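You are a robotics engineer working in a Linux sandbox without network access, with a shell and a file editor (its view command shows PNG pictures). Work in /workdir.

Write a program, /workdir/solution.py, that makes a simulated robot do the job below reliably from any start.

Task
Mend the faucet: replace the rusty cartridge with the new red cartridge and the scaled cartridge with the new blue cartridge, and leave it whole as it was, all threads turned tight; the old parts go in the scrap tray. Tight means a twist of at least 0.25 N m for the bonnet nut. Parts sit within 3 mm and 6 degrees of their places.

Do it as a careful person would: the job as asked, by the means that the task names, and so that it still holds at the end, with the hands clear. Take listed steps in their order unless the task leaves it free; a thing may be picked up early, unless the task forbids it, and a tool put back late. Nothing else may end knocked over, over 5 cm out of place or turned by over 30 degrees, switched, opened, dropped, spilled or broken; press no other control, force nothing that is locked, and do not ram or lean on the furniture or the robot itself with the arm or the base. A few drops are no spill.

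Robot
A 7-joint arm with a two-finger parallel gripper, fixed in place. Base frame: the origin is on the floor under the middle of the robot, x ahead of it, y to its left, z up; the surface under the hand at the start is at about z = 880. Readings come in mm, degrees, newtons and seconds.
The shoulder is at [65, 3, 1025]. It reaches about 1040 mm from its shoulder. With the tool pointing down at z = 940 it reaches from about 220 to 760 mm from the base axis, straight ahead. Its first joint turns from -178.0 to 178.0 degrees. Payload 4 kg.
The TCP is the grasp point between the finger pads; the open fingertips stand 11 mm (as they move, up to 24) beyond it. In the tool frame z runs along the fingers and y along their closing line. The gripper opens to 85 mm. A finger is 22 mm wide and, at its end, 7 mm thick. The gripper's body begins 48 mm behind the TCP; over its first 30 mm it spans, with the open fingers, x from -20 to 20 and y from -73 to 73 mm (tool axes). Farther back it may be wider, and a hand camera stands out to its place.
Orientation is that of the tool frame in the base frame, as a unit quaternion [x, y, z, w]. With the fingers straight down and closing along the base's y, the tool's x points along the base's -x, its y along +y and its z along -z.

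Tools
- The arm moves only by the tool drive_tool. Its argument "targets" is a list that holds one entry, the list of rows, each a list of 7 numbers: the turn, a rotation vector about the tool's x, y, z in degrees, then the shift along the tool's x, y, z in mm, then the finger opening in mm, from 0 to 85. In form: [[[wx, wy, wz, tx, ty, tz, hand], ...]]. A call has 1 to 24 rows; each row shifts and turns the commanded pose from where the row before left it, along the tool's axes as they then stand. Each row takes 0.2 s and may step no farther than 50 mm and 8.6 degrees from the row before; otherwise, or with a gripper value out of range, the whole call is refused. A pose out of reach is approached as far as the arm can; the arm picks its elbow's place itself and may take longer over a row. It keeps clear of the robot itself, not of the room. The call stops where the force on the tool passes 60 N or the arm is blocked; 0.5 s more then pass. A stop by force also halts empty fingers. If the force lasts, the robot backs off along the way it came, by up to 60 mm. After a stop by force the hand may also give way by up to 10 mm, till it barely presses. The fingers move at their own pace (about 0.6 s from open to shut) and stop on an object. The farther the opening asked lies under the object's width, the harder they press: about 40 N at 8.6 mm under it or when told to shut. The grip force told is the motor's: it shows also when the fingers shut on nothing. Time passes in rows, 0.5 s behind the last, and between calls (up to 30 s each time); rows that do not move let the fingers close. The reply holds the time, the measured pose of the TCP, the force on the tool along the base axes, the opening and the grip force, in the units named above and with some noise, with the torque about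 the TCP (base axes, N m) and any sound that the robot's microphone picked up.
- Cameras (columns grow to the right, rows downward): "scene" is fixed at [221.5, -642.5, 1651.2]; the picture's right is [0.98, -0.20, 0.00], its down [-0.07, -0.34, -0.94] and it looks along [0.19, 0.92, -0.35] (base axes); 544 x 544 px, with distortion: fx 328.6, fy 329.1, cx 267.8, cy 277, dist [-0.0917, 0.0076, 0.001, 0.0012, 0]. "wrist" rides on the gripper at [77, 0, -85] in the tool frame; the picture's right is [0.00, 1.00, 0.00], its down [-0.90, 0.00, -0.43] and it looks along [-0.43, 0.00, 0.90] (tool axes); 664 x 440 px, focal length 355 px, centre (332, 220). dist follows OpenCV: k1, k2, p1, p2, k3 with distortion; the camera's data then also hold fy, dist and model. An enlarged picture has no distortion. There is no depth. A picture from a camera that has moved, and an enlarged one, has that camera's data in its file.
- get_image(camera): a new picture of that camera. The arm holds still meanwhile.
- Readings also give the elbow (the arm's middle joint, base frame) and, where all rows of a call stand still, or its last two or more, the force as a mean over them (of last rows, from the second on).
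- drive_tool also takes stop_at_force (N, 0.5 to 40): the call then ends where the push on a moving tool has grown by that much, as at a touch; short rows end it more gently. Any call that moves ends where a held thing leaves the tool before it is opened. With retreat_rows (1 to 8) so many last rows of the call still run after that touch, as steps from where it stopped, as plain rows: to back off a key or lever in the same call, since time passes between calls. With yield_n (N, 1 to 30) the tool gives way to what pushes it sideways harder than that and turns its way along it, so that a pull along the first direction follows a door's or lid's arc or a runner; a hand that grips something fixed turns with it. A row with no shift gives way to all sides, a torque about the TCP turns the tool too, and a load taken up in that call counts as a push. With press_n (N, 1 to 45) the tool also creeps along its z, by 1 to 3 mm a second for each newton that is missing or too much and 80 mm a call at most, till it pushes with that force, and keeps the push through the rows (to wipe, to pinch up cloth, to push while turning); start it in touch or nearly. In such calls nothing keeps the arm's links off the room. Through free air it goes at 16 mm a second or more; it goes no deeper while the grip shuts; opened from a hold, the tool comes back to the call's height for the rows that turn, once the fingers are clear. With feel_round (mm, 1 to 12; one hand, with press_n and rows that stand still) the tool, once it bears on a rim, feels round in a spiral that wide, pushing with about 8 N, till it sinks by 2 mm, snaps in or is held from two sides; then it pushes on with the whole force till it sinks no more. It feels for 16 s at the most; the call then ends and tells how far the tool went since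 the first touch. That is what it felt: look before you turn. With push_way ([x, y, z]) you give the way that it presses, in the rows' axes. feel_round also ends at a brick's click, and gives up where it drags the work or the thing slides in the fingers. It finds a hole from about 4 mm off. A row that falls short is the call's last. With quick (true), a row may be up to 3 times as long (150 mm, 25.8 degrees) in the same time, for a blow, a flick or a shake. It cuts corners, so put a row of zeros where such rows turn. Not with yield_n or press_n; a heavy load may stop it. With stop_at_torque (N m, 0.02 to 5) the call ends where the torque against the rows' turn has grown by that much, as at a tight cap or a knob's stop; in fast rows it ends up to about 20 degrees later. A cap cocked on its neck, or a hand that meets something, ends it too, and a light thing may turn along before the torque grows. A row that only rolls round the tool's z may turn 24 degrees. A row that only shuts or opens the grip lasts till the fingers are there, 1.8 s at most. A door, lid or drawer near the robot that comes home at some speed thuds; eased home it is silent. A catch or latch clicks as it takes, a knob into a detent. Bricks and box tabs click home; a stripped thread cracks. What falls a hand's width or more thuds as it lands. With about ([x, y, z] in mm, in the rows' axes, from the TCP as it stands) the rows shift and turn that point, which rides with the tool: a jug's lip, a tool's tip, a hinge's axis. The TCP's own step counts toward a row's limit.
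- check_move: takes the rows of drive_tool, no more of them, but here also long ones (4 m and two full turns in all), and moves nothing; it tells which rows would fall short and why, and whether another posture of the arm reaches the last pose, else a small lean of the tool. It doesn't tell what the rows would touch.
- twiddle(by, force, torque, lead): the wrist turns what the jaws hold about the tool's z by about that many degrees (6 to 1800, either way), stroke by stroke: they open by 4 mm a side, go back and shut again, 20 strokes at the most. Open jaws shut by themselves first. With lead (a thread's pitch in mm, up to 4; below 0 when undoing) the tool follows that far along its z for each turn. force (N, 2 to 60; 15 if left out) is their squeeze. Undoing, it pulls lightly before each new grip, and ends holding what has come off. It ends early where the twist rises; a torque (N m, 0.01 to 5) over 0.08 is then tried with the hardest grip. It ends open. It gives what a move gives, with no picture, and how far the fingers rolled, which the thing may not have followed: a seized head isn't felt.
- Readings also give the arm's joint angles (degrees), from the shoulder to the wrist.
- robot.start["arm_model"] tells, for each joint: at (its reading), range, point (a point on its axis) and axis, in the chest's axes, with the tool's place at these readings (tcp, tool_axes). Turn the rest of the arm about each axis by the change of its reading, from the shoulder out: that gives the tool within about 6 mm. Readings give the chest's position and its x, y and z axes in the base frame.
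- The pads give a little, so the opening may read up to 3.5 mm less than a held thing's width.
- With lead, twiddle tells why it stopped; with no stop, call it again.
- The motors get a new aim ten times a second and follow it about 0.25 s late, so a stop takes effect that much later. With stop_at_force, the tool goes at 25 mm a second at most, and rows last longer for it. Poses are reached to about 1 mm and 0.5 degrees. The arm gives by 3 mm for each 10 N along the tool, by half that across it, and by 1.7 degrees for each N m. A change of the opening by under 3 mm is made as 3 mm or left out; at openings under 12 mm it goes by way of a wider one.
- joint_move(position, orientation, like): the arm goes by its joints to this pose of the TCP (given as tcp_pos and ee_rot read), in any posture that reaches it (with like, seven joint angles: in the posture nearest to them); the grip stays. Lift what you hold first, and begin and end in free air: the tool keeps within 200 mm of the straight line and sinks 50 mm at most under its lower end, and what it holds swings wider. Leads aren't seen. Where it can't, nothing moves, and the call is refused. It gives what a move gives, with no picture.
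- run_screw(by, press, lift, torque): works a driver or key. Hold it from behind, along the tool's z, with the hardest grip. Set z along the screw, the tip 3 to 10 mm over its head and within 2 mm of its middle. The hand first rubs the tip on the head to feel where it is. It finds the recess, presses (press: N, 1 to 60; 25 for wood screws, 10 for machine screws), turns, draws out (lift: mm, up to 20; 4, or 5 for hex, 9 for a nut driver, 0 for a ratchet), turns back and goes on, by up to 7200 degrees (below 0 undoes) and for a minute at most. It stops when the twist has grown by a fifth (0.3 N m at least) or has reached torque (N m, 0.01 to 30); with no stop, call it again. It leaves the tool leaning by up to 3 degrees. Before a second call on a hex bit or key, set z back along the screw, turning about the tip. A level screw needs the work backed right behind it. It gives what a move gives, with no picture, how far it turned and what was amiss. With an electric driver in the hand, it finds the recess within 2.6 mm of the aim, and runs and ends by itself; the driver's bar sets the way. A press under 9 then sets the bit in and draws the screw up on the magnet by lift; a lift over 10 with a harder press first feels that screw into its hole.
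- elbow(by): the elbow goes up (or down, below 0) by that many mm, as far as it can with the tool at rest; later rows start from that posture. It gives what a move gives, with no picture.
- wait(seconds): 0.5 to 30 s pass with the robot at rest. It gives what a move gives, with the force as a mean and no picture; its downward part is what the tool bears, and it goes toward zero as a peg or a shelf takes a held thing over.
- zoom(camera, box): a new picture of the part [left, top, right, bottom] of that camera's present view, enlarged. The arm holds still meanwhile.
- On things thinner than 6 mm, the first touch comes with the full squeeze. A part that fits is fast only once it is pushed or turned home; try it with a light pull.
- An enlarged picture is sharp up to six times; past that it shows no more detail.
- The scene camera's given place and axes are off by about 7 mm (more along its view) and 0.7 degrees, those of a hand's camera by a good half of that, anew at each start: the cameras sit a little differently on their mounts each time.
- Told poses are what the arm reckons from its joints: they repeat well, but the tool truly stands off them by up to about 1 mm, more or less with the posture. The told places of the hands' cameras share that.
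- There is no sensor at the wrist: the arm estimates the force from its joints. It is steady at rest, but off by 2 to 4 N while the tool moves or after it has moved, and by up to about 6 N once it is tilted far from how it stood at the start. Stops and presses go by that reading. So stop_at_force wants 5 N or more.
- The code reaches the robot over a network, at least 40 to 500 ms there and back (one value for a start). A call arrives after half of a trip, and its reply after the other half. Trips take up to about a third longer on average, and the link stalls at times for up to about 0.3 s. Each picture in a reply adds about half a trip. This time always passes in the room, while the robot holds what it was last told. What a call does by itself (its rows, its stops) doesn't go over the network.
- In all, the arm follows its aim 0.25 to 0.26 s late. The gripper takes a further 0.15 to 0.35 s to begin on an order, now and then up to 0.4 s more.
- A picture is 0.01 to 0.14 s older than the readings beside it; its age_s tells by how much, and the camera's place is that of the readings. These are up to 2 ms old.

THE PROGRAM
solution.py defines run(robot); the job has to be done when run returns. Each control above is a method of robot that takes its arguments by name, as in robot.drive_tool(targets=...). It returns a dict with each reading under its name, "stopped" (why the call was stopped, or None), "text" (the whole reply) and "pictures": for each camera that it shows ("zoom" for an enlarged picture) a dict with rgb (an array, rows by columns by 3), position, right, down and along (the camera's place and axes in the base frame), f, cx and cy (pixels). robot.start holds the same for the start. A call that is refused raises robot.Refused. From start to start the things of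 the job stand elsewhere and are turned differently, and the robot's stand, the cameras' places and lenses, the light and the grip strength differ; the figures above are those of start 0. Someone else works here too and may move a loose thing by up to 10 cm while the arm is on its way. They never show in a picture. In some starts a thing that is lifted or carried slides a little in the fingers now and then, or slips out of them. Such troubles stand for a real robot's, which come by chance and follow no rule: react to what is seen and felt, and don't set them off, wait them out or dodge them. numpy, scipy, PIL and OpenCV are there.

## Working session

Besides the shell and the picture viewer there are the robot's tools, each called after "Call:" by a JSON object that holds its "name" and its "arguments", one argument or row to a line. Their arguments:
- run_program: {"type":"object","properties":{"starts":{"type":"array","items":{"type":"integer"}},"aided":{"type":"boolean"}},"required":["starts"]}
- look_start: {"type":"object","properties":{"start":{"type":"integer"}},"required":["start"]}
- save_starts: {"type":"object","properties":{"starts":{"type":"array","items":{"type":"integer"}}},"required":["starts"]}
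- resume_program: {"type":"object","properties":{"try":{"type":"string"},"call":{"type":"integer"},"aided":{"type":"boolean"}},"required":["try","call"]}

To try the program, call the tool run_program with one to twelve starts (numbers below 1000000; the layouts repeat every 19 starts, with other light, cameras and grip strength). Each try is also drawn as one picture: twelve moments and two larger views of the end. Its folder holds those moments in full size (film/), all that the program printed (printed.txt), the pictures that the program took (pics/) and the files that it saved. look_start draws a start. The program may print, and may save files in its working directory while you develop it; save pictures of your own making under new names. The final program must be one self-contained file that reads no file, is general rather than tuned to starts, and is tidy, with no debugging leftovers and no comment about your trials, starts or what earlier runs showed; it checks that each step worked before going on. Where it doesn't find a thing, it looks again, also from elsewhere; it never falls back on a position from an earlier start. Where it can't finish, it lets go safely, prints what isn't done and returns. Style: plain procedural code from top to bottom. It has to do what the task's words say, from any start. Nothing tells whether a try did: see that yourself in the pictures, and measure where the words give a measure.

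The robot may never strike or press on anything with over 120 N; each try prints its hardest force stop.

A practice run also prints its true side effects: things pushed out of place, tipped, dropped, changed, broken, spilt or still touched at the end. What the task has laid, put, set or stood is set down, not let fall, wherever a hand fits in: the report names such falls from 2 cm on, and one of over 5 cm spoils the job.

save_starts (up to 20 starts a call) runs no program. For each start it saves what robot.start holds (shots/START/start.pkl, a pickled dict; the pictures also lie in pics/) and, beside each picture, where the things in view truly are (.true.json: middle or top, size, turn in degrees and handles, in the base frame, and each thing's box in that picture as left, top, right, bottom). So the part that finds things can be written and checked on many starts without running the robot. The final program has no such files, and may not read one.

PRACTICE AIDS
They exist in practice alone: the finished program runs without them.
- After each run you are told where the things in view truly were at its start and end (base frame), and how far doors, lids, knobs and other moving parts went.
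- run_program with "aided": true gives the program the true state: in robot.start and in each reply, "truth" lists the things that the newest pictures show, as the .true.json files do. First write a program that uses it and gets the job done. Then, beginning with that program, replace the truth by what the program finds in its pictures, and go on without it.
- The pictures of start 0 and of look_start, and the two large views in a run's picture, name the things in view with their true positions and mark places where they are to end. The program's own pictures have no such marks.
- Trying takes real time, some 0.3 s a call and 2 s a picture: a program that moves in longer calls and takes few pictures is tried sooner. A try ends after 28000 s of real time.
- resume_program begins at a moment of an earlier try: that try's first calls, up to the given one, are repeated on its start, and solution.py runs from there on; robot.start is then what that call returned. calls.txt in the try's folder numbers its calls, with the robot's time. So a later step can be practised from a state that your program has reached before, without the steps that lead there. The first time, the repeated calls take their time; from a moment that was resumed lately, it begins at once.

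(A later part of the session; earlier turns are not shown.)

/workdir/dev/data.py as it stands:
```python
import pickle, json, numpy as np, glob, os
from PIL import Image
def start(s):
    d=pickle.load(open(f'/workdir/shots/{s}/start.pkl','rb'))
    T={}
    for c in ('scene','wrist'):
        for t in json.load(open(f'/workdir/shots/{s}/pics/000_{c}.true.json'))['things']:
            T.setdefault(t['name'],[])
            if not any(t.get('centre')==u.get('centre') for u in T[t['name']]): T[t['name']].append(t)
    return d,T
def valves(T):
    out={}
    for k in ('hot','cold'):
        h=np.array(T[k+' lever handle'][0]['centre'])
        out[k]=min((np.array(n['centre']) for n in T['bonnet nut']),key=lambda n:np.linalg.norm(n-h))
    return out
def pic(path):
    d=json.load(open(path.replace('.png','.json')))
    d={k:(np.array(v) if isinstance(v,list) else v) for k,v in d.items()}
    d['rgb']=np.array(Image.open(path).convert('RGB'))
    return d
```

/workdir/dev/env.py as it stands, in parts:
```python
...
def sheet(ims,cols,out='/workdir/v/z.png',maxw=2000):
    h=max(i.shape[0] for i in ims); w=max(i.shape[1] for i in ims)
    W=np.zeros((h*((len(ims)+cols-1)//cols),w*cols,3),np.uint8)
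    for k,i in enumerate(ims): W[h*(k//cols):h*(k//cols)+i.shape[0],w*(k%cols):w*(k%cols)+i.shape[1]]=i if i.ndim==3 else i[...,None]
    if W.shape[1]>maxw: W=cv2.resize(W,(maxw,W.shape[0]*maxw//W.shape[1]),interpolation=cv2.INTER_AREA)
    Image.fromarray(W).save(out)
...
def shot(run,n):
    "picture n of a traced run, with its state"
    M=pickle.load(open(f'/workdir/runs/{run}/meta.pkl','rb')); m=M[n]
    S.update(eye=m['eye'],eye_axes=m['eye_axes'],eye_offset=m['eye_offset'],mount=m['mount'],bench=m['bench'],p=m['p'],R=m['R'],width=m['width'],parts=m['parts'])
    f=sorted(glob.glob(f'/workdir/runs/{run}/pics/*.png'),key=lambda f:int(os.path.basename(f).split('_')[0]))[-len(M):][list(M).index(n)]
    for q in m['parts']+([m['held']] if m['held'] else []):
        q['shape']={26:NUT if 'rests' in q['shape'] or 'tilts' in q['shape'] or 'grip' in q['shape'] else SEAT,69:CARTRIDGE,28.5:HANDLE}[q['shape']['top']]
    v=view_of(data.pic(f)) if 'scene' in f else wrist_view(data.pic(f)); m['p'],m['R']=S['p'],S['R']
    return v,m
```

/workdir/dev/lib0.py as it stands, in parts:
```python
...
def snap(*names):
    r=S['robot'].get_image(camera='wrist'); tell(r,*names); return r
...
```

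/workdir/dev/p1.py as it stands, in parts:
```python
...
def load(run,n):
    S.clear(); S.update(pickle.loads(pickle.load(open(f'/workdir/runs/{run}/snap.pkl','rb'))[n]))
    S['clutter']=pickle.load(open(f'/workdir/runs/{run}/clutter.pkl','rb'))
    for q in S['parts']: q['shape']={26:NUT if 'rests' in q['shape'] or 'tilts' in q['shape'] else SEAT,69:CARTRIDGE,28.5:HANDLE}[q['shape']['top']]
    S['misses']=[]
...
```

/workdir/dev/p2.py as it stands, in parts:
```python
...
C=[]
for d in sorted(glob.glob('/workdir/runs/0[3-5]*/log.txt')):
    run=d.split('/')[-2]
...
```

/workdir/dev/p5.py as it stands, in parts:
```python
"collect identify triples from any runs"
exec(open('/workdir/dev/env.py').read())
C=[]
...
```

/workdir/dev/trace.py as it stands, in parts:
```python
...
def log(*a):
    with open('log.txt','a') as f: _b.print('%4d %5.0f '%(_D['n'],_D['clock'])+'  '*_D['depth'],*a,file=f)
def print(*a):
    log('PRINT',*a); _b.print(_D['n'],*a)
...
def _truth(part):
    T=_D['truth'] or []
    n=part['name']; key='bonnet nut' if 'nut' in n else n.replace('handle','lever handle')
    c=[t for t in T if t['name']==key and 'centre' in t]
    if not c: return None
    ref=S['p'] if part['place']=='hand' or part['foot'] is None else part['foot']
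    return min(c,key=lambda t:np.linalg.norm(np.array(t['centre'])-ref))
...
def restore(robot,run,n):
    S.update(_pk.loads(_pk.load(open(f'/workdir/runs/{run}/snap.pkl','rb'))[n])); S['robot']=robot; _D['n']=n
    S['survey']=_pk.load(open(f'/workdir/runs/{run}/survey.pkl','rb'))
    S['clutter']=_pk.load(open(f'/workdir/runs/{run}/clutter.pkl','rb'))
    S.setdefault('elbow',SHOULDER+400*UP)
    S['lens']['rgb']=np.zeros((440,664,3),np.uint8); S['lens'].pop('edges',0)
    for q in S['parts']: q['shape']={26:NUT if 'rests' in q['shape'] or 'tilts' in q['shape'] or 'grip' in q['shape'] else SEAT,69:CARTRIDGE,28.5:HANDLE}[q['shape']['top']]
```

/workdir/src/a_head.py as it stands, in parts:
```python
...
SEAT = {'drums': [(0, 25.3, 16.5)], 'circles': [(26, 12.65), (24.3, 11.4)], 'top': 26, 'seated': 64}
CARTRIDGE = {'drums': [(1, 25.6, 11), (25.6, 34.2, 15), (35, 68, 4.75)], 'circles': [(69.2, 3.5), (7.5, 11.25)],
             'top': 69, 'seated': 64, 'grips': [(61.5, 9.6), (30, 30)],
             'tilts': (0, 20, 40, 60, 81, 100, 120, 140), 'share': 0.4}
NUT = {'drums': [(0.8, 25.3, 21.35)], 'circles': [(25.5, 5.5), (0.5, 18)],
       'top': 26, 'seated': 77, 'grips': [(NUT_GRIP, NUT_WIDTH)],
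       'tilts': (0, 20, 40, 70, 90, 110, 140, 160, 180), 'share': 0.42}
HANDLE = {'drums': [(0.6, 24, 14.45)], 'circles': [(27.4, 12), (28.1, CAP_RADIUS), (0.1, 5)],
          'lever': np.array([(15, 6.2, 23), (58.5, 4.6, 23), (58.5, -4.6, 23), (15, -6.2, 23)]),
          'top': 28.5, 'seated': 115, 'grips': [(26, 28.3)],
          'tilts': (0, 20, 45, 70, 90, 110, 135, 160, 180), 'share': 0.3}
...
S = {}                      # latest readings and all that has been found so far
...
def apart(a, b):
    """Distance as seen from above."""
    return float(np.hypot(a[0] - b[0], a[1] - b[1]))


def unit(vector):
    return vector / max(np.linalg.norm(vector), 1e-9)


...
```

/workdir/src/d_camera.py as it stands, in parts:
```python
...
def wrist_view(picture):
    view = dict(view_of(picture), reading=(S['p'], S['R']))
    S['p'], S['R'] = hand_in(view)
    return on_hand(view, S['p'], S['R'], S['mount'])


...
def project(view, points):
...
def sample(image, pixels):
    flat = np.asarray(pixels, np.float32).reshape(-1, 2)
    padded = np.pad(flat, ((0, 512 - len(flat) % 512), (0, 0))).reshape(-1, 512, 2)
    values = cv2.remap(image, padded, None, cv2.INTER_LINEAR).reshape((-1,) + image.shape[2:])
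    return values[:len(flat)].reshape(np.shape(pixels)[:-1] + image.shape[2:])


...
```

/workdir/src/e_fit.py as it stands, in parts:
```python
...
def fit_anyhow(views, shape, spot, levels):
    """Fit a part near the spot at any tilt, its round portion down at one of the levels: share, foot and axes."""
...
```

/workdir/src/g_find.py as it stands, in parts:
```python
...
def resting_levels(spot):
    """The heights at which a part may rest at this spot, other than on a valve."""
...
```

View /workdir/v/z.png

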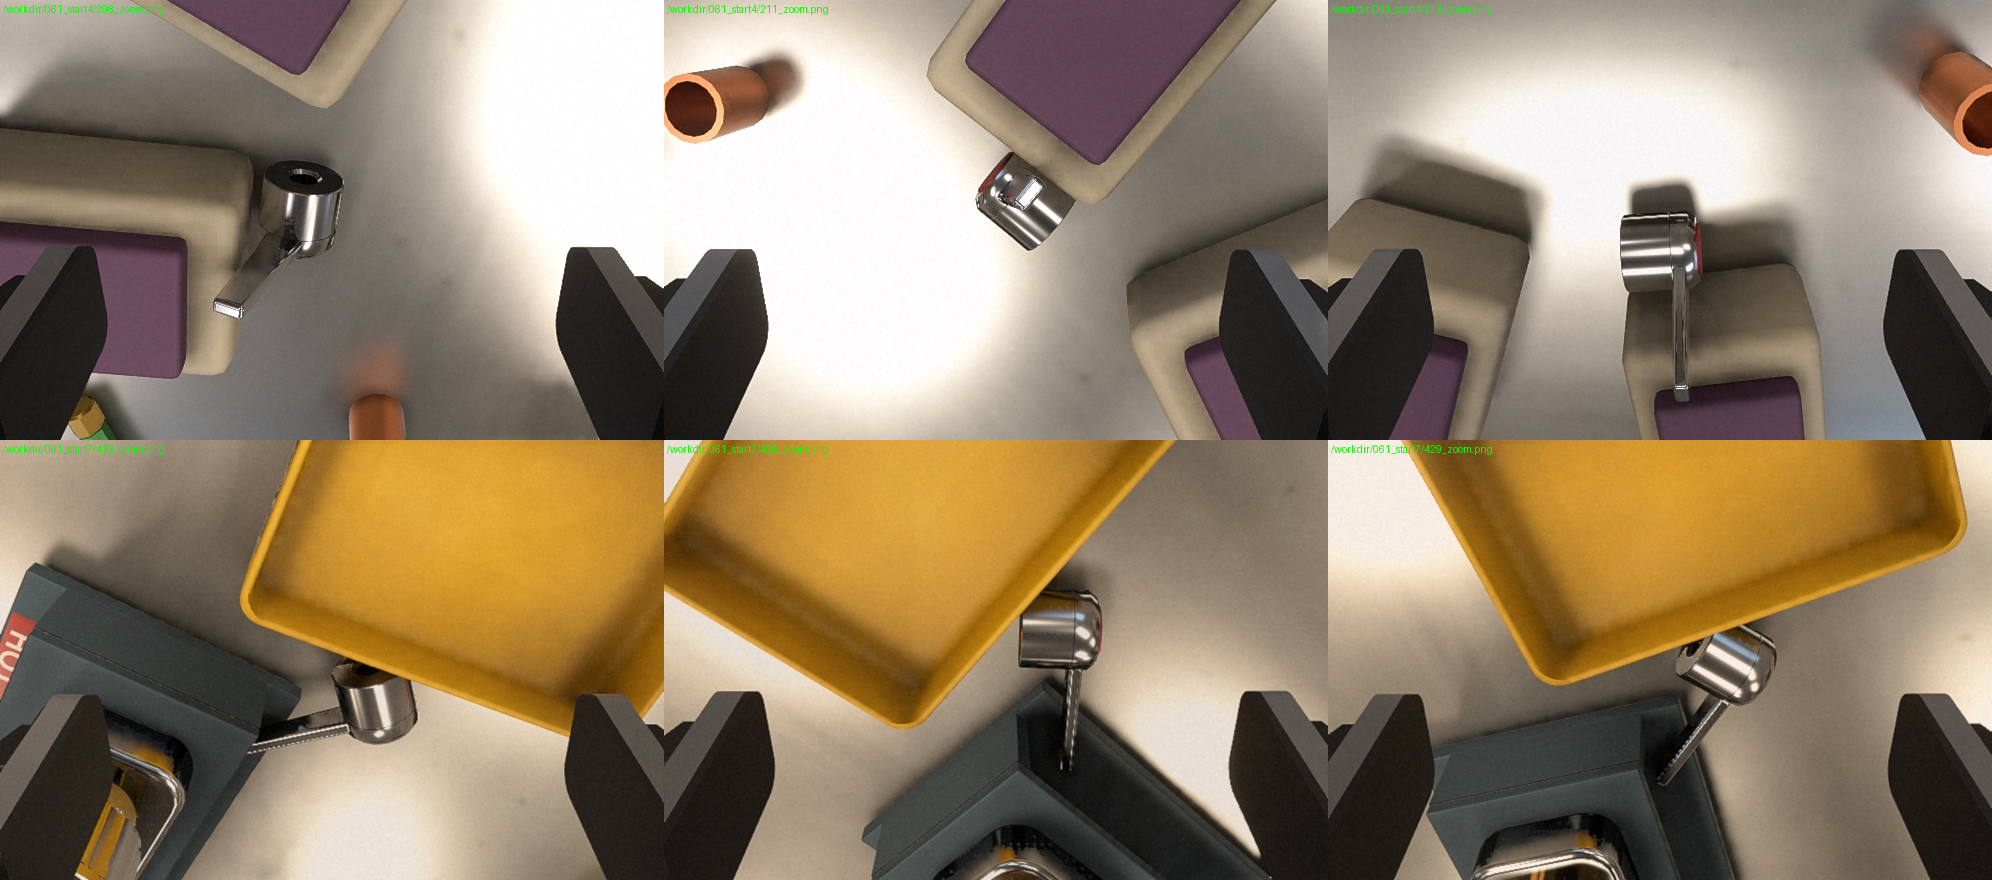

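```bash
cd /workdir && cat > dev/p8.py <<'EOF'
"collect examine cases with truth"
exec(open('/workdir/dev/env.py').read())
import re
C=[]
for d in sorted(glob.glob('/workdir/runs/06*')):
    run=os.path.basename(d)
    if not os.path.exists(d+'/meta.pkl'): continue
    M=pickle.load(open(d+'/meta.pkl','rb')); snap=pickle.load(open(d+'/snap.pkl','rb')); keys=list(M); seen=[]
    files=sorted(glob.glob(d+'/pics/*.png'),key=lambda f:int(os.path.basename(f).split('_')[0]))[-len(M):]
    for l in open(d+'/log.txt'):
        m=re.match(r'\s*(\d+)\s+\d+\s+examine (.*?) \[(.*?)\] -> \(([-\d.]+)',l)
        if not m: continue
        n,name,spot=int(m[1]),m[2],np.array(m[3].split(),float)
        if any(name==a and np.linalg.norm(spot-b)<3 for a,b in seen): continue
        seen.append((name,spot))
        st=pickle.loads(snap[n-1]); S.update({k:st[k] for k in ('eye','eye_axes','eye_offset','mount','bench','valves','parts','tray')})
        for q in S['parts']: q['shape']={26:NUT if 'tilts' in q['shape'] else SEAT,69:CARTRIDGE,28.5:HANDLE}[q['shape']['top']]
        i=keys.index(n); views=[]; T=[]
        for j in (i-2,i-1,i):
            S['width']=M[keys[j]]['width']; views.append(wrist_view(data.pic(files[j]))); T+=M[keys[j]]['truth'] or []
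        key='bonnet nut' if 'nut' in name else name.replace('handle','lever handle')
        T=[t for t in T if t['name']==key and np.linalg.norm(np.array(t['centre'])-spot)<55 and not (key=='bonnet nut' and t['centre'][2]==970)]
        part=[q for q in S['parts'] if q['name']==name][0]
        on_valve=apart(spot,S['valves'][part['side']]['seat']['foot'])<14
        levels=S['bench']+part['shape']['seated']+np.arange(0,55 if part['shape'] is NUT else 31,3) if on_valve else resting_levels(spot)
        C.append(dict(run=run,n=n,name=name,spot=spot,views=views,truth=T[0] if T else None,levels=levels,share=float(m[4]),on_valve=on_valve))
pickle.dump(C,open('/tmp/excases.pkl','wb'))
import collections; print(collections.Counter((c['name'].split()[-1],c['truth'] is not None) for c in C))
EOF
python3 dev/p8.py; cat > /tmp/d2.py <<'EOF'
exec(open('/workdir/dev/env.py').read())
C=[c for c in pickle.load(open('/tmp/excases.pkl','rb')) if 'handle' in c['name'] and c['truth'] and 80<c['truth']['tilt']<100]
ims=[]
for c in C[:40:3][:6]:
    share,foot,axes=fit_anyhow([dict(v,doubt=.7) for v in c['views']],HANDLE,c['spot'],c['levels'])
    v=min(c['views'],key=lambda v:abs(unit(v['p']-foot)@axes[:,2]))
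    # resample in the part's side view
    z=axes[:,2]; w=unit(v['p']-foot); y=unit(np.cross(w,z)); print(c['run'],c['n'],round(share,2),round(w@z,2))
    zz,yy=np.meshgrid(np.arange(-6,36,1/14),np.arange(-22,22,1/14))
    im=sample(v['rgb'],project(v,foot+zz[...,None]*z+yy[...,None]*y)).copy()
    for k in range(0,31,5): cv2.line(im,((k+6)*14,0),((k+6)*14,40),(0,255,0),1)
    for k in (-14.45,-10,0,10,14.45): cv2.line(im,(0,int((k+22)*14)),(587,int((k+22)*14)),(0,255,0),1)
    ims.append(im)
sheet(ims,3)
EOF
python3 /tmp/d2.py
```

```text
Counter({('handle', True): 48, ('nut', True): 27, ('cartridge', True): 25, ('handle', False): 20, ('nut', False): 14, ('cartridge', False): 12})
060_start1403 793 0.38 -0.18
060_start1403 887 0.39 0.23
060_start1403 962 0.36 0.29
060_start1403 1054 0.41 -0.2
060_start1409 470 0.33 0.1
060_start1409 1348 0.33 0.32
```

View /workdir/v/z.png

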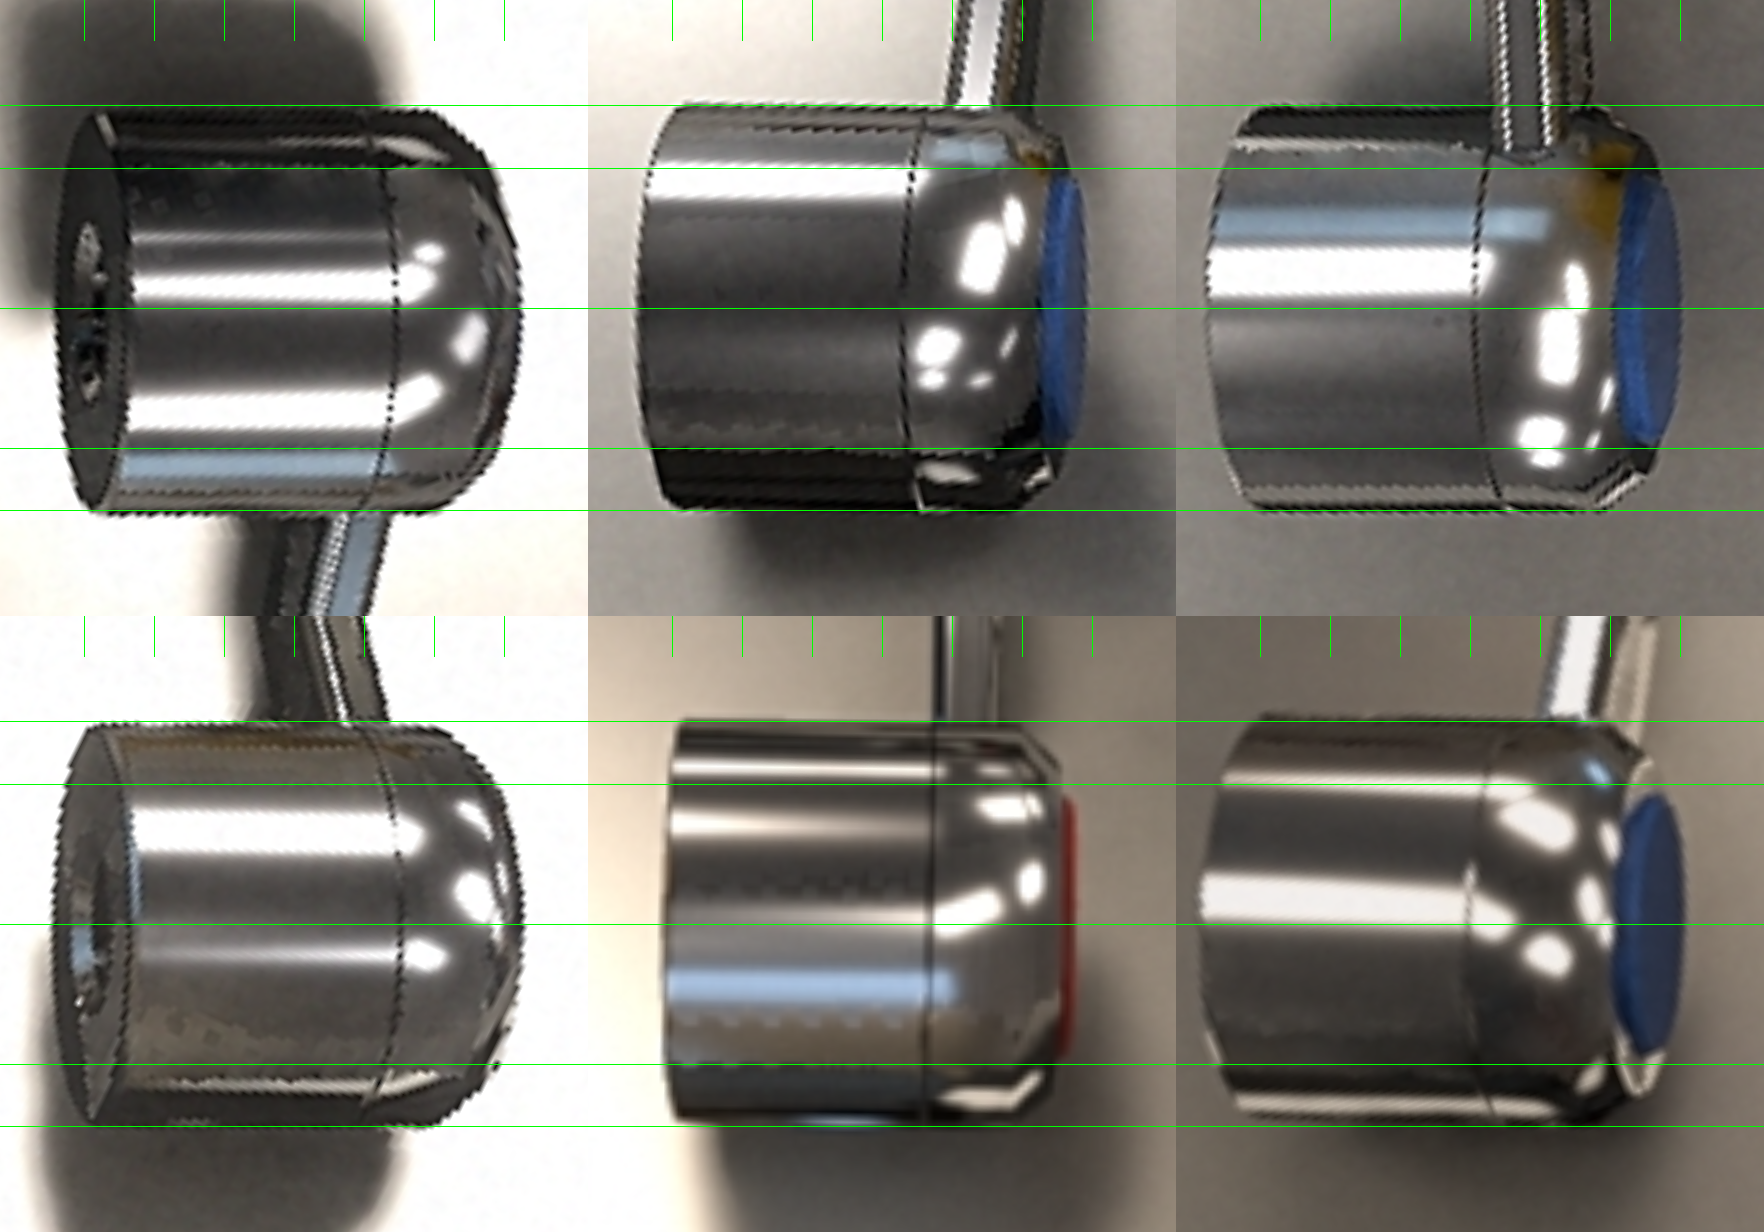

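```bash
cd /workdir; ls; ls src dev old; wc -l src/*; cat build.sh
```

```text
build.sh
dev
old
pics
runs
shots
solution.py
src
start0
v
dev:
callmap.py
data.py
e1.py
e2.py
e3.py
e4.py
e5.py
e6.py
e7.py
e8.py
e9.py
ed.py
env.py
f1.py
f2.py
f3.py
f4.py
f5.py
f6.py
f7.py
f8.py
f9.py
final.py
g1.py
g10.py
g11.py
g12.py
g13.py
g2.py
g3.py
g4.py
g5.py
g6.py
g7.py
g8.py
g9.py
h1.py
h2.py
h3.py
h4.py
h5.py
held.sh
holds.py
ih.py
lg.sh
lib0.py
log.py
mc.py
mc.sh
mont.py
n1.py
n2.py
n3.py
n4.py
n5.py
n6.py
p1.py
p2.py
p3.py
p4.py
p5.py
p6.py
p7.py
p8.py
pics.sh
rl.sh
rr.sh
t1.py
trace.py
v0.py
x1.py
x2.py
x3.py
x4.py
x5.py
y0.py
y1.py
y10.py
y11.py
y2.py
y3.py
y4.py
y5.py
y6.py
y7.py
y8.py
y9.py

old:
solution_final_047.py
solution_final_053.py
solution_final_058.py
src1
src_023
src_028
src_031
src_035
src_036
src_037
src_039
src_046
src_047
src_054
src_058

src:
a_head.py
b_motion.py
c_clear.py
d_camera.py
e_fit.py
f_faucet.py
g_find.py
h_carry.py
i_screw.py
z_run.py
  168 src/a_head.py
  104 src/b_motion.py
  189 src/c_clear.py
  140 src/d_camera.py
  175 src/e_fit.py
  170 src/f_faucet.py
  429 src/g_find.py
  352 src/h_carry.py
   54 src/i_screw.py
  124 src/z_run.py
 1905 total
#!/bin/bash
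cd /workdir; cat src/[a-z]_*.py "$@" > solution.py; python3 -m pyflakes solution.py 2>/dev/null; python3 -c "import solution"; wc -l solution.py
```

```bash
cd /workdir; cat src/a_head.py src/b_motion.py src/c_clear.py
```

```text
"""Mend the faucet: swap both cartridges, tighten the nuts, put the handles back.

Lengths are in mm and angles in degrees, in the robot's base frame. A hand's yaw is the
direction of the tool's x axis, which is the side that carries the camera. A part has a foot
(the middle of its underside) and axes: z runs up through it, x along its lever or its ports.
"""
from itertools import product

import cv2
import numpy as np
from scipy.optimize import least_squares, minimize
from scipy.spatial.transform import Rotation

UP = np.array([0.0, 0.0, 1.0])

# The arm.
SHOULDER = np.array([60.0, 0.0, 1025.0])
UPPER_ARM, FOREARM = 421.0, 314.0
ARM_REACH = 722.0           # shoulder to wrist centre, short of the stretched arm
ARM_FOLDED = 265.0          # the same, short of the folded arm
STRONG_REACH = 460.0        # out to here from the shoulder, the wrist can pull hard upward
NEAREST = 175.0             # from the first joint's axis to the TCP
HAND_LENGTH = 310.0         # wrist centre to TCP
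WRIST_BEND = (30.0, 113.0)  # between forearm and fingers, with a reserve
ROLL_RANGE = 155.0          # of the last joint, with a reserve
TIP = 24.0                  # shut fingertips beyond the TCP

# The faucet. Heights count from the bench.
VALVE_SPACING = 203.2
CAP_HEIGHT = 143.5
CAP_RADIUS = 9.5
BASE_PLATE = (0, 138, 55, 0, 8)     # the stand's boxes: middle, half length, half width, bottom, top
TOP_PLATE = (0, 138, 40, 35, 42)
DECK = (0, 126, 29, 42, 62)
STAND = (BASE_PLATE, TOP_PLATE, DECK, (-135, 3, 39, 8, 40), (135, 3, 39, 8, 40))
STEM_TEETH = (68.2, 4.1, 4.75)      # sixteen: height over the foot, inner and outer radius
NUT_WIDTH = 42.8
NUT_GRIP = 24.5             # the TCP over the nut's foot
NUT_OPENING = 58.0
THREAD_PITCH = 1.5
THREAD_LENGTH = 4.5
TIGHT_TORQUE = 0.5
TRAY_HALF = (55.0, 75.0)
TRAY_FLOOR = 4.0
TRAY_HEIGHT = 30.0

# Kinds of part: a stack of drums (from, to, radius) with further circles (height, radius) on it,
# the foot's height on the valve, where it can be gripped (the TCP's height, the width there), the
# tilts at which it may come to rest, and the share of its outline that makes sure of it at any tilt.
SEAT = {'drums': [(0, 25.3, 16.5)], 'circles': [(26, 12.65), (24.3, 11.4)], 'top': 26, 'seated': 64}
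CARTRIDGE = {'drums': [(1, 25.6, 11), (25.6, 34.2, 15), (35, 68, 4.75)], 'circles': [(69.2, 3.5), (7.5, 11.25)],
             'top': 69, 'seated': 64, 'grips': [(61.5, 9.6), (30, 30)],
             'tilts': (0, 20, 40, 60, 81, 100, 120, 140), 'share': 0.4}
NUT = {'drums': [(0.8, 25.3, 21.35)], 'circles': [(25.5, 5.5), (0.5, 18)],
       'top': 26, 'seated': 77, 'grips': [(NUT_GRIP, NUT_WIDTH)],
       'tilts': (0, 20, 40, 70, 90, 110, 140, 160, 180), 'share': 0.42}
HANDLE = {'drums': [(0.6, 24, 14.45)], 'circles': [(27.4, 12), (28.1, CAP_RADIUS), (0.1, 5)],
          'lever': np.array([(15, 6.2, 23), (58.5, 4.6, 23), (58.5, -4.6, 23), (15, -6.2, 23)]),
          'top': 28.5, 'seated': 115, 'grips': [(26, 28.3)],
          'tilts': (0, 20, 45, 70, 90, 110, 135, 160, 180), 'share': 0.3}

LAST_RESORT = 50000         # the cost of a hand's pose that may brush against something

S = {}                      # latest readings and all that has been found so far


class Trouble(Exception):
    """A step that went wrong."""


# ---------------------------------------------------------------- geometry

def by_first(entry):
    return entry[0]


def wrap(angle, period=360.0):
    return (angle + period / 2) % period - period / 2


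def heading(angle):
    angle = np.radians(angle)
    return np.stack([np.cos(angle), np.sin(angle), 0 * angle], -1)


def bearing(vector):
    return np.degrees(np.arctan2(vector[1], vector[0]))


def azimuth(point):
    return bearing(point - SHOULDER)


def at_height(point, z):
    return np.array([point[0], point[1], z], float)


def apart(a, b):
    """Distance as seen from above."""
    return float(np.hypot(a[0] - b[0], a[1] - b[1]))


def unit(vector):
    return vector / max(np.linalg.norm(vector), 1e-9)


def turn(rotvec):
    return Rotation.from_rotvec(rotvec, degrees=True).as_matrix()


def angle_between(axes, other):
    return np.degrees(Rotation.from_matrix(axes.T @ other).magnitude())


def swing(a, b):
    """Rotation vector of the shortest turn from direction a to direction b."""
    axis = np.cross(a, b)
    return unit(axis) * np.degrees(np.arctan2(np.linalg.norm(axis), a @ b))


def hand_axes(yaw, lean=(0.0, 0.0, 0.0)):
    """Tool axes for fingers down at this yaw, then leant by a rotation vector."""
    return turn(lean) @ np.column_stack([heading(yaw), heading(yaw - 90), -UP])


def yaw_and_lean(axes):
    lean = swing(-UP, axes[:, 2])
    return bearing(turn(-lean) @ axes[:, 0]), lean


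def fingertip(width):
    """How far the fingertips stand beyond the TCP at this opening."""
    return TIP - 13 * (max(width, 0) / 85) ** 2.4


def ceiling(point, axes):
    """Highest TCP over this point that the arm reaches with these tool axes."""
    wrist = point - HAND_LENGTH * axes[:, 2]
    room = ARM_REACH ** 2 - apart(wrist, SHOULDER) ** 2
    return SHOULDER[2] + np.sign(room) * np.sqrt(abs(room)) + HAND_LENGTH * axes[2, 2]


def forearm(point, axes):
    """The forearm's direction, in the tool's axes, when the elbow is on top."""
    wrist = point - HAND_LENGTH * axes[:, 2] - SHOULDER
    span = np.linalg.norm(wrist)
    bend = np.arccos(np.clip((FOREARM ** 2 + span ** 2 - UPPER_ARM ** 2) / (2 * FOREARM * span), -1, 1))
    slope = np.arcsin(wrist[2] / span) - bend
    return (np.cos(slope) * unit(at_height(wrist, 0)) + np.sin(slope) * UP) @ axes


def last_joint(point, axes):
    return bearing(forearm(point, axes))


def strain(point, axes):
    """How far a pose lies beyond the arm's easy range, in degrees or the like; below zero within it."""
    wrist, arm = point - HAND_LENGTH * axes[:, 2], forearm(point, axes)
    bend = np.degrees(np.arccos(np.clip(arm[2], -1, 1)))
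    near = max(NEAREST - min(apart(point, SHOULDER), apart(wrist, SHOULDER)), ARM_FOLDED - np.linalg.norm(wrist - SHOULDER))
    return max(point[2] - ceiling(point, axes), near / 3, abs(bearing(arm)) - ROLL_RANGE,
               WRIST_BEND[0] - bend, 1.5 * (bend - WRIST_BEND[1]))


def reachable(point, axes):
    return strain(point, axes) <= 0


# ---------------------------------------------------------------- motion

def note(reply):
    S['p'] = np.array(reply['tcp_pos'], float)
    S['R'] = Rotation.from_quat(reply['ee_rot']).as_matrix()
    S['force'] = np.array(reply['force'], float)
    S['width'] = reply['grip_width']
    S['joints'] = np.array(reply['joint angles'], float)
    S['elbow'] = np.array(reply['elbow'], float)
    return reply


def drive(rows, **options):
    """Send rows of turn and shift with the present grip, until they end or are stopped."""
    rows = [[float(x) for x in row] + [float(S['grip'])] for row in rows]
    for first in range(0, len(rows), 24):
        reply = note(S['robot'].drive_tool(targets=[rows[first:first + 24]], **options))
        if S['held'] and (S['width'] < 4 or 'left the tool' in (reply['stopped'] or '')):
            part, S['held'] = S['held'], None
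            part.update(place='lost', foot=S['p'])
            raise Trouble(f"the {part['name']} slipped out of the fingers")
        if reply['stopped']:
            break
    return reply


def rest(rows=2):
    return drive([[0] * 6] * rows)


def poses_between(p0, R0, p1, R1, step=40.0):
    """Poses along a straight line; the hand rolls the way that keeps the last joint in range."""
    (yaw0, lean0), (yaw1, lean1) = yaw_and_lean(R0), yaw_and_lean(R1)
    roll = last_joint(p1, R1) - last_joint(p0, R0) + wrap(azimuth(p1) - azimuth(p0))
    roll += wrap(yaw1 - yaw0 - roll)
    if abs(wrap(roll)) < 10:
        roll = wrap(roll)
    count = int(max(1, np.ceil(np.linalg.norm(p1 - p0) / step),
                    np.ceil((abs(roll) + np.linalg.norm(lean1 - lean0)) / 8.2)))
    return [(p0 + (p1 - p0) * k, hand_axes(yaw0 + roll * k, lean0 + (lean1 - lean0) * k))
            for k in np.arange(1, count + 1) / count]


def follow(poses, **options):
    """Drive through these poses, with further ones put in where a step is too long."""
    rows, p, R = [], S['p'], S['R']
    for goal in poses:
        for q, Q in poses_between(p, R, *goal, step=45.0):
            rows.append([*Rotation.from_matrix(R.T @ Q).as_rotvec(degrees=True), *(R.T @ (q - p))])
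            p, R = q, Q
    return drive(rows, **options)


def move(p, R=None, step=30.0, **options):
    R = S['R'] if R is None else R
    return follow(poses_between(S['p'], S['R'], np.array(p, float), R, step), **options)


def settle(p, R):
    """Take out what error is left from a pose."""
    for _ in range(3):
        if np.linalg.norm(S['p'] - p) < 0.6 and angle_between(S['R'], R) < 0.4:
            break
        move(p, R)


def feel_to(p, R=None, force=7):
    """Move slowly till something is in the way twice at the same place. Tells whether the point was reached."""
    for attempt in range(6):
        before = S['p']
        if not move(p, R, step=4, stop_at_force=force)['stopped']:
            return True
        if attempt and np.linalg.norm(S['p'] - before) < 0.8:
            break
    return False


def roll(angle, rate, lead=0.0, **options):
    """Roll the hand, anticlockwise as seen from above, rising by `lead` a turn. Tells how far, and if it stopped."""
    count = int(np.ceil(abs(angle) / rate))
    before = yaw_and_lean(S['R'])[0]
    reply = drive([[0, 0, -angle / count, 0, 0, -lead * angle / count / 360]] * count, **options)
    return abs(angle / 2 + wrap(yaw_and_lean(S['R'])[0] - before - angle / 2)), bool(reply['stopped'])


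def set_grip(opening):
    """Open or shut, wait till the fingers stand, and tell their opening."""
    S['grip'] = opening
    rest(1)
    for _ in range(5):
        before = S['width']
        rest(2)
        if abs(S['width'] - before) < 0.6:
            break
    return S['width']


def swing_to(p, R):
    """Go there by the joints, into the plain posture with the elbow on top."""
    like = [azimuth(p), 10, 0, 75, 0, 95, last_joint(p, R)]
    note(S['robot'].joint_move(position=[float(x) for x in p], like=[float(x) for x in like],
                               orientation=[float(x) for x in Rotation.from_matrix(R).as_quat()]))


# ---------------------------------------------------------------- keeping clear

def faucet_line():
    return bearing(S['valves']['hot']['seat']['foot'] - S['valves']['cold']['seat']['foot'])


def on_faucet(along, front, height=0.0):
    """A point counted from the middle between the valves: towards the hot one, to the front and up."""
    middle = sum(valve['seat']['foot'] for valve in S['valves'].values()) / 2
    line = faucet_line()
    return at_height(middle, S['bench'] + height) + along * heading(line) + front * heading(line + 90)


def from_faucet(points):
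    """How far points lie along the faucet, to its front and over the bench."""
    return np.moveaxis((points - on_faucet(0, 0)) @ turn(faucet_line() * UP), -1, 0)


def block(a, b, radius, top, bottom=0.0, half_width=0.0):
    """An obstacle: seen from above, all that lies within the radius of a strip from a to b."""
    along = heading(bearing(b - a))
    return [*(a + b)[:2] / 2, *along[:2], apart(a, b) / 2, half_width, radius, bottom, top]


def rods(shape):
    """The shape as round rods: both ends, in its own axes, and the radius."""
    found = [(low * UP, high * UP, radius) for low, high, radius in shape['drums'][:-1]]
    low, _, radius = shape['drums'][-1]
    found.append((low * UP, shape['top'] * UP, radius))
    if 'lever' in shape:
        found.append((np.array([15, 0, 21]), np.array([58, 0, 21]), 4.5))
    return found


def obstacles(without=()):
    """The faucet, the tray and the parts as blocks, and a wall where the working space ends."""
    bench = S['bench']
    blocks = [block(on_faucet(middle + 2 - half, 0), on_faucet(middle + half - 2, 0), 2, bench + top, bench + low, wide - 2)
              for middle, half, wide, low, top in STAND]
    blocks.append(block(on_faucet(655, -500), on_faucet(655, 500), 300, bench + 330))
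    blocks.append(block(on_faucet(0, 0), on_faucet(0, 0), 18, bench + 95))
    arch = [on_faucet(0, 42 - 42 * np.cos(angle), 161 + 42 * np.sin(angle)) for angle in np.linspace(0, np.pi, 7)]
    spout = [on_faucet(0, 0, 95)] + arch + [on_faucet(0, 84, 148)]
    blocks += [block(a, b, 9, max(a[2], b[2]) + 8, min(a[2], b[2]) - 8) for a, b in zip(spout, spout[1:])]
    if S['tray']:
        corners = [in_tray(x * TRAY_HALF[0], y * TRAY_HALF[1]) for x, y in ((1, 1), (1, -1), (-1, -1), (-1, 1))]
        blocks += [block(corners[k - 1], corners[k], 3, bench + TRAY_HEIGHT) for k in range(4)]
    for part in S['parts']:
        if part['place'] not in ('hand', 'lost') and not any(part is other for other in without):
            for start, end, radius in rods(part['shape']):
                a, b = part['foot'] + part['axes'] @ start, part['foot'] + part['axes'] @ end
                bulge = radius * np.hypot(*unit(b - a)[:2])
                blocks.append(block(a, b, max(radius, 9), max(a[2], b[2]) + bulge, min(a[2], b[2]) - bulge))
    return np.array(blocks, np.float32)


def distances(blocks, points):
    """How far each of these points is from the nearest block."""
    x, y, z = np.moveaxis(np.asarray(points, np.float32)[..., None], -2, 0)
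    middle_x, middle_y, cos, sin, half_length, half_width, radius, bottom, top = blocks.T
    x, y = x - middle_x, y - middle_y
    along, across = np.abs(x * cos + y * sin) - half_length, np.abs(y * cos - x * sin) - half_width
    beside = np.hypot(np.maximum(along, 0), np.maximum(across, 0)) - radius
    over = np.maximum(bottom - z, z - top)
    return np.where((beside > 0) & (over > 0), np.hypot(beside, over), np.maximum(beside, over)).min(-1)


def box_points(*ranges, pitch=15):
    """Points on the surface of a box, given by its ranges in x, y and z."""
    steps = [np.linspace(low, high, int(np.ceil(abs(high - low) / pitch)) + 1) for low, high in ranges]
    points = np.stack(np.meshgrid(*steps), -1).reshape(-1, 3)
    return points[(points[..., None] == np.array(ranges)).any((1, 2))]


def hand_points(width):
    """Fingers, body, camera and wrist as points in the tool's axes."""
    tip, inner, outer = fingertip(width), width / 2, 62 + 0.14 * width
    finger = np.vstack([box_points((-11, 11), (inner, inner + 13), (tip, tip), pitch=5),
                        box_points((-11, 11), (inner, inner + 13), (tip - 38, tip - 9)),
                        box_points((-19, 19), (inner + 2, inner + 36), (tip - 60, tip - 38))])
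    wrist = 40 * heading(np.arange(0, 360, 24.0)) - np.arange(100, 220, 16)[:, None, None] * UP
    return np.vstack([finger, finger * [1, -1, 1], wrist.reshape(-1, 3),
                      box_points((-20, 20), (-outer, outer), (-100, tip - 60)),
                      box_points((-55, -40), (-15, 15), (-125, -85)),
                      box_points((45, 99), (-15, 15), (-128, -85)),
                      box_points((38, 82), (-52, 52), (-163, -148))])


def part_points(shape, foot, axes, rings=4):
    """Points round a part that stands at this pose."""
    points = []
    for start, end, radius in rods(shape):
        ring = radius * heading(np.arange(0, 360, 30.0)) @ turn(swing(UP, unit(end - start))).T
        points += [middle + ring for middle in np.linspace(start, end, rings)]
    return foot + np.vstack(points) @ axes.T


def room(blocks, points, poses, least=-np.inf):
    """The least distance from the blocks of points that ride with the hand; it gives up once that is under `least`."""
    spare = np.inf
    for p, R in poses:
        spare = min(spare, float(distances(blocks, p + points @ R.T).min()))
        if spare < least:
            break
    return spare


def clutter_height(points):
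    """How high other people's things stand on the bench at these points."""
    corner, heights = S['clutter']
    return sample(heights, (points - corner)[..., :2] / 4)


def cluttered(points, p, R):
    """How many of the points that ride with the hand are as low as the things under them."""
    points = p + points @ R.T
    return np.sum(points[:, 2] < S['bench'] + clutter_height(points) - 1)


def route(stops, floor, slanting, step):
    """Poses to rise by, to cross by through these stops no lower than `floor`, and to come down by."""
    line = stops[:1] + [pose for start, end in zip(stops, stops[1:]) for pose in poses_between(*start, *end, step)]
    across = []
    for p, R in line:
        ramps = [end[2] + 0.6 * apart(p, end) for end, _ in (stops[0], stops[-1]) if slanting]
        across.append((at_height(p, min(max(p[2], min([floor] + ramps)), ceiling(p, R))), R))
    return poses_between(*stops[0], *across[0], step), across[1:], poses_between(*across[-1], *stops[-1], step)


def ways_to(p, R, floor):
    """Ways to a pose by some point between, turning all along or just there, each with a cost."""
    start, goal = (S['p'], S['R']), (p, R)
    line = [start] + poses_between(*start, *goal, 14)
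    middle, halfway = line[len(line) // 2]
    ways = []
    for shift in level_grid(np.zeros(3), 180, 60).reshape(-1, 3):
        via = middle + shift
        for extra, turns in ((0, [(via, halfway)]), (150, [(via, S['R']), (via, R)])):
            cost, stops = extra + np.linalg.norm(shift), [start, *turns, goal]
            ways += [(cost + 1.5 * rise + 250 * slanting, (stops, floor + rise, slanting))
                     for rise in range(0, 271, 30) for slanting in (False, True)]
    return sorted(ways, key=by_first)


def cross_to(p, R):
    """Go to a pose by the lowest way that is clear, with whatever the hand holds; by feel if it is tight."""
    points = hand_points(S['width'] if S['held'] else max(S['width'], S['grip']))
    if S['held']:
        points = np.vstack([points, part_points(S['held']['shape'], *S['held']['grasp']['hold'])])
    blocks = obstacles()
    wanted = min(15, room(blocks, points, [(S['p'], S['R']), (p, R)]) - 1)
    floor = S['bench'] + (25 if S['held'] else 80) - min((points @ R[2]).min(), (points @ S['R'][2]).min())
    if apart(p, S['p']) < 5 and angle_between(R, S['R']) < 15:
        floor = S['bench']
    lowest, allowed = min(p[2], S['p'][2], floor) - 1, max(strain(S['p'], S['R']), strain(p, R), 0) + 5
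    merit, best = -np.inf, None
    for cost, way in ways_to(p, R, floor):
        if wanted - cost / 100 <= merit:
            break
        rising, across, sinking = route(*way, 14)
        poses = rising + across + sinking
        if all(q[2] > lowest and strain(q, Q) < allowed for q, Q in poses):
            least = max(merit + cost / 100, min(wanted, 0) - 3)
            spare = min(room(blocks, points, poses[::4] + poses, least), wanted)
            if spare >= least and not any(cluttered(points, *pose) for pose in across):
                merit, best = spare - cost / 100, way
                care = {'stop_at_force': 12} if spare < 2 else {}
    if not best:
        raise Trouble('there is no clear way for the hand')
    for leg in route(*best, 30):
        end, axes = leg[-1]
        if np.linalg.norm(end - S['p']) > 1 or angle_between(axes, S['R']) > 0.5:
            if not follow(leg, **care)['stopped'] and 6 < np.linalg.norm(end - S['p']) < 25:
                move(end, axes, **care)
            if np.linalg.norm(end - S['p']) > 6:
                raise Trouble('the hand was held up on its way')


def travel(p, R):
    """Go to a pose with the elbow on top, where the joints stay far from their limits."""
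    outward = azimuth(S['p'] - HAND_LENGTH * S['R'][:, 2])
    if abs((S['elbow'] - SHOULDER) @ heading(outward + 90)) > 60:
        note(S['robot'].elbow(by=200))
    if abs(S['joints'][0]) > 140 and abs(S['joints'][0] - outward) > 90:
        cross_to(at_height(SHOULDER + 330 * heading(outward), S['bench'] + 380), hand_axes(outward))
        swing_to(S['p'], S['R'])
    cross_to(p, R)
```

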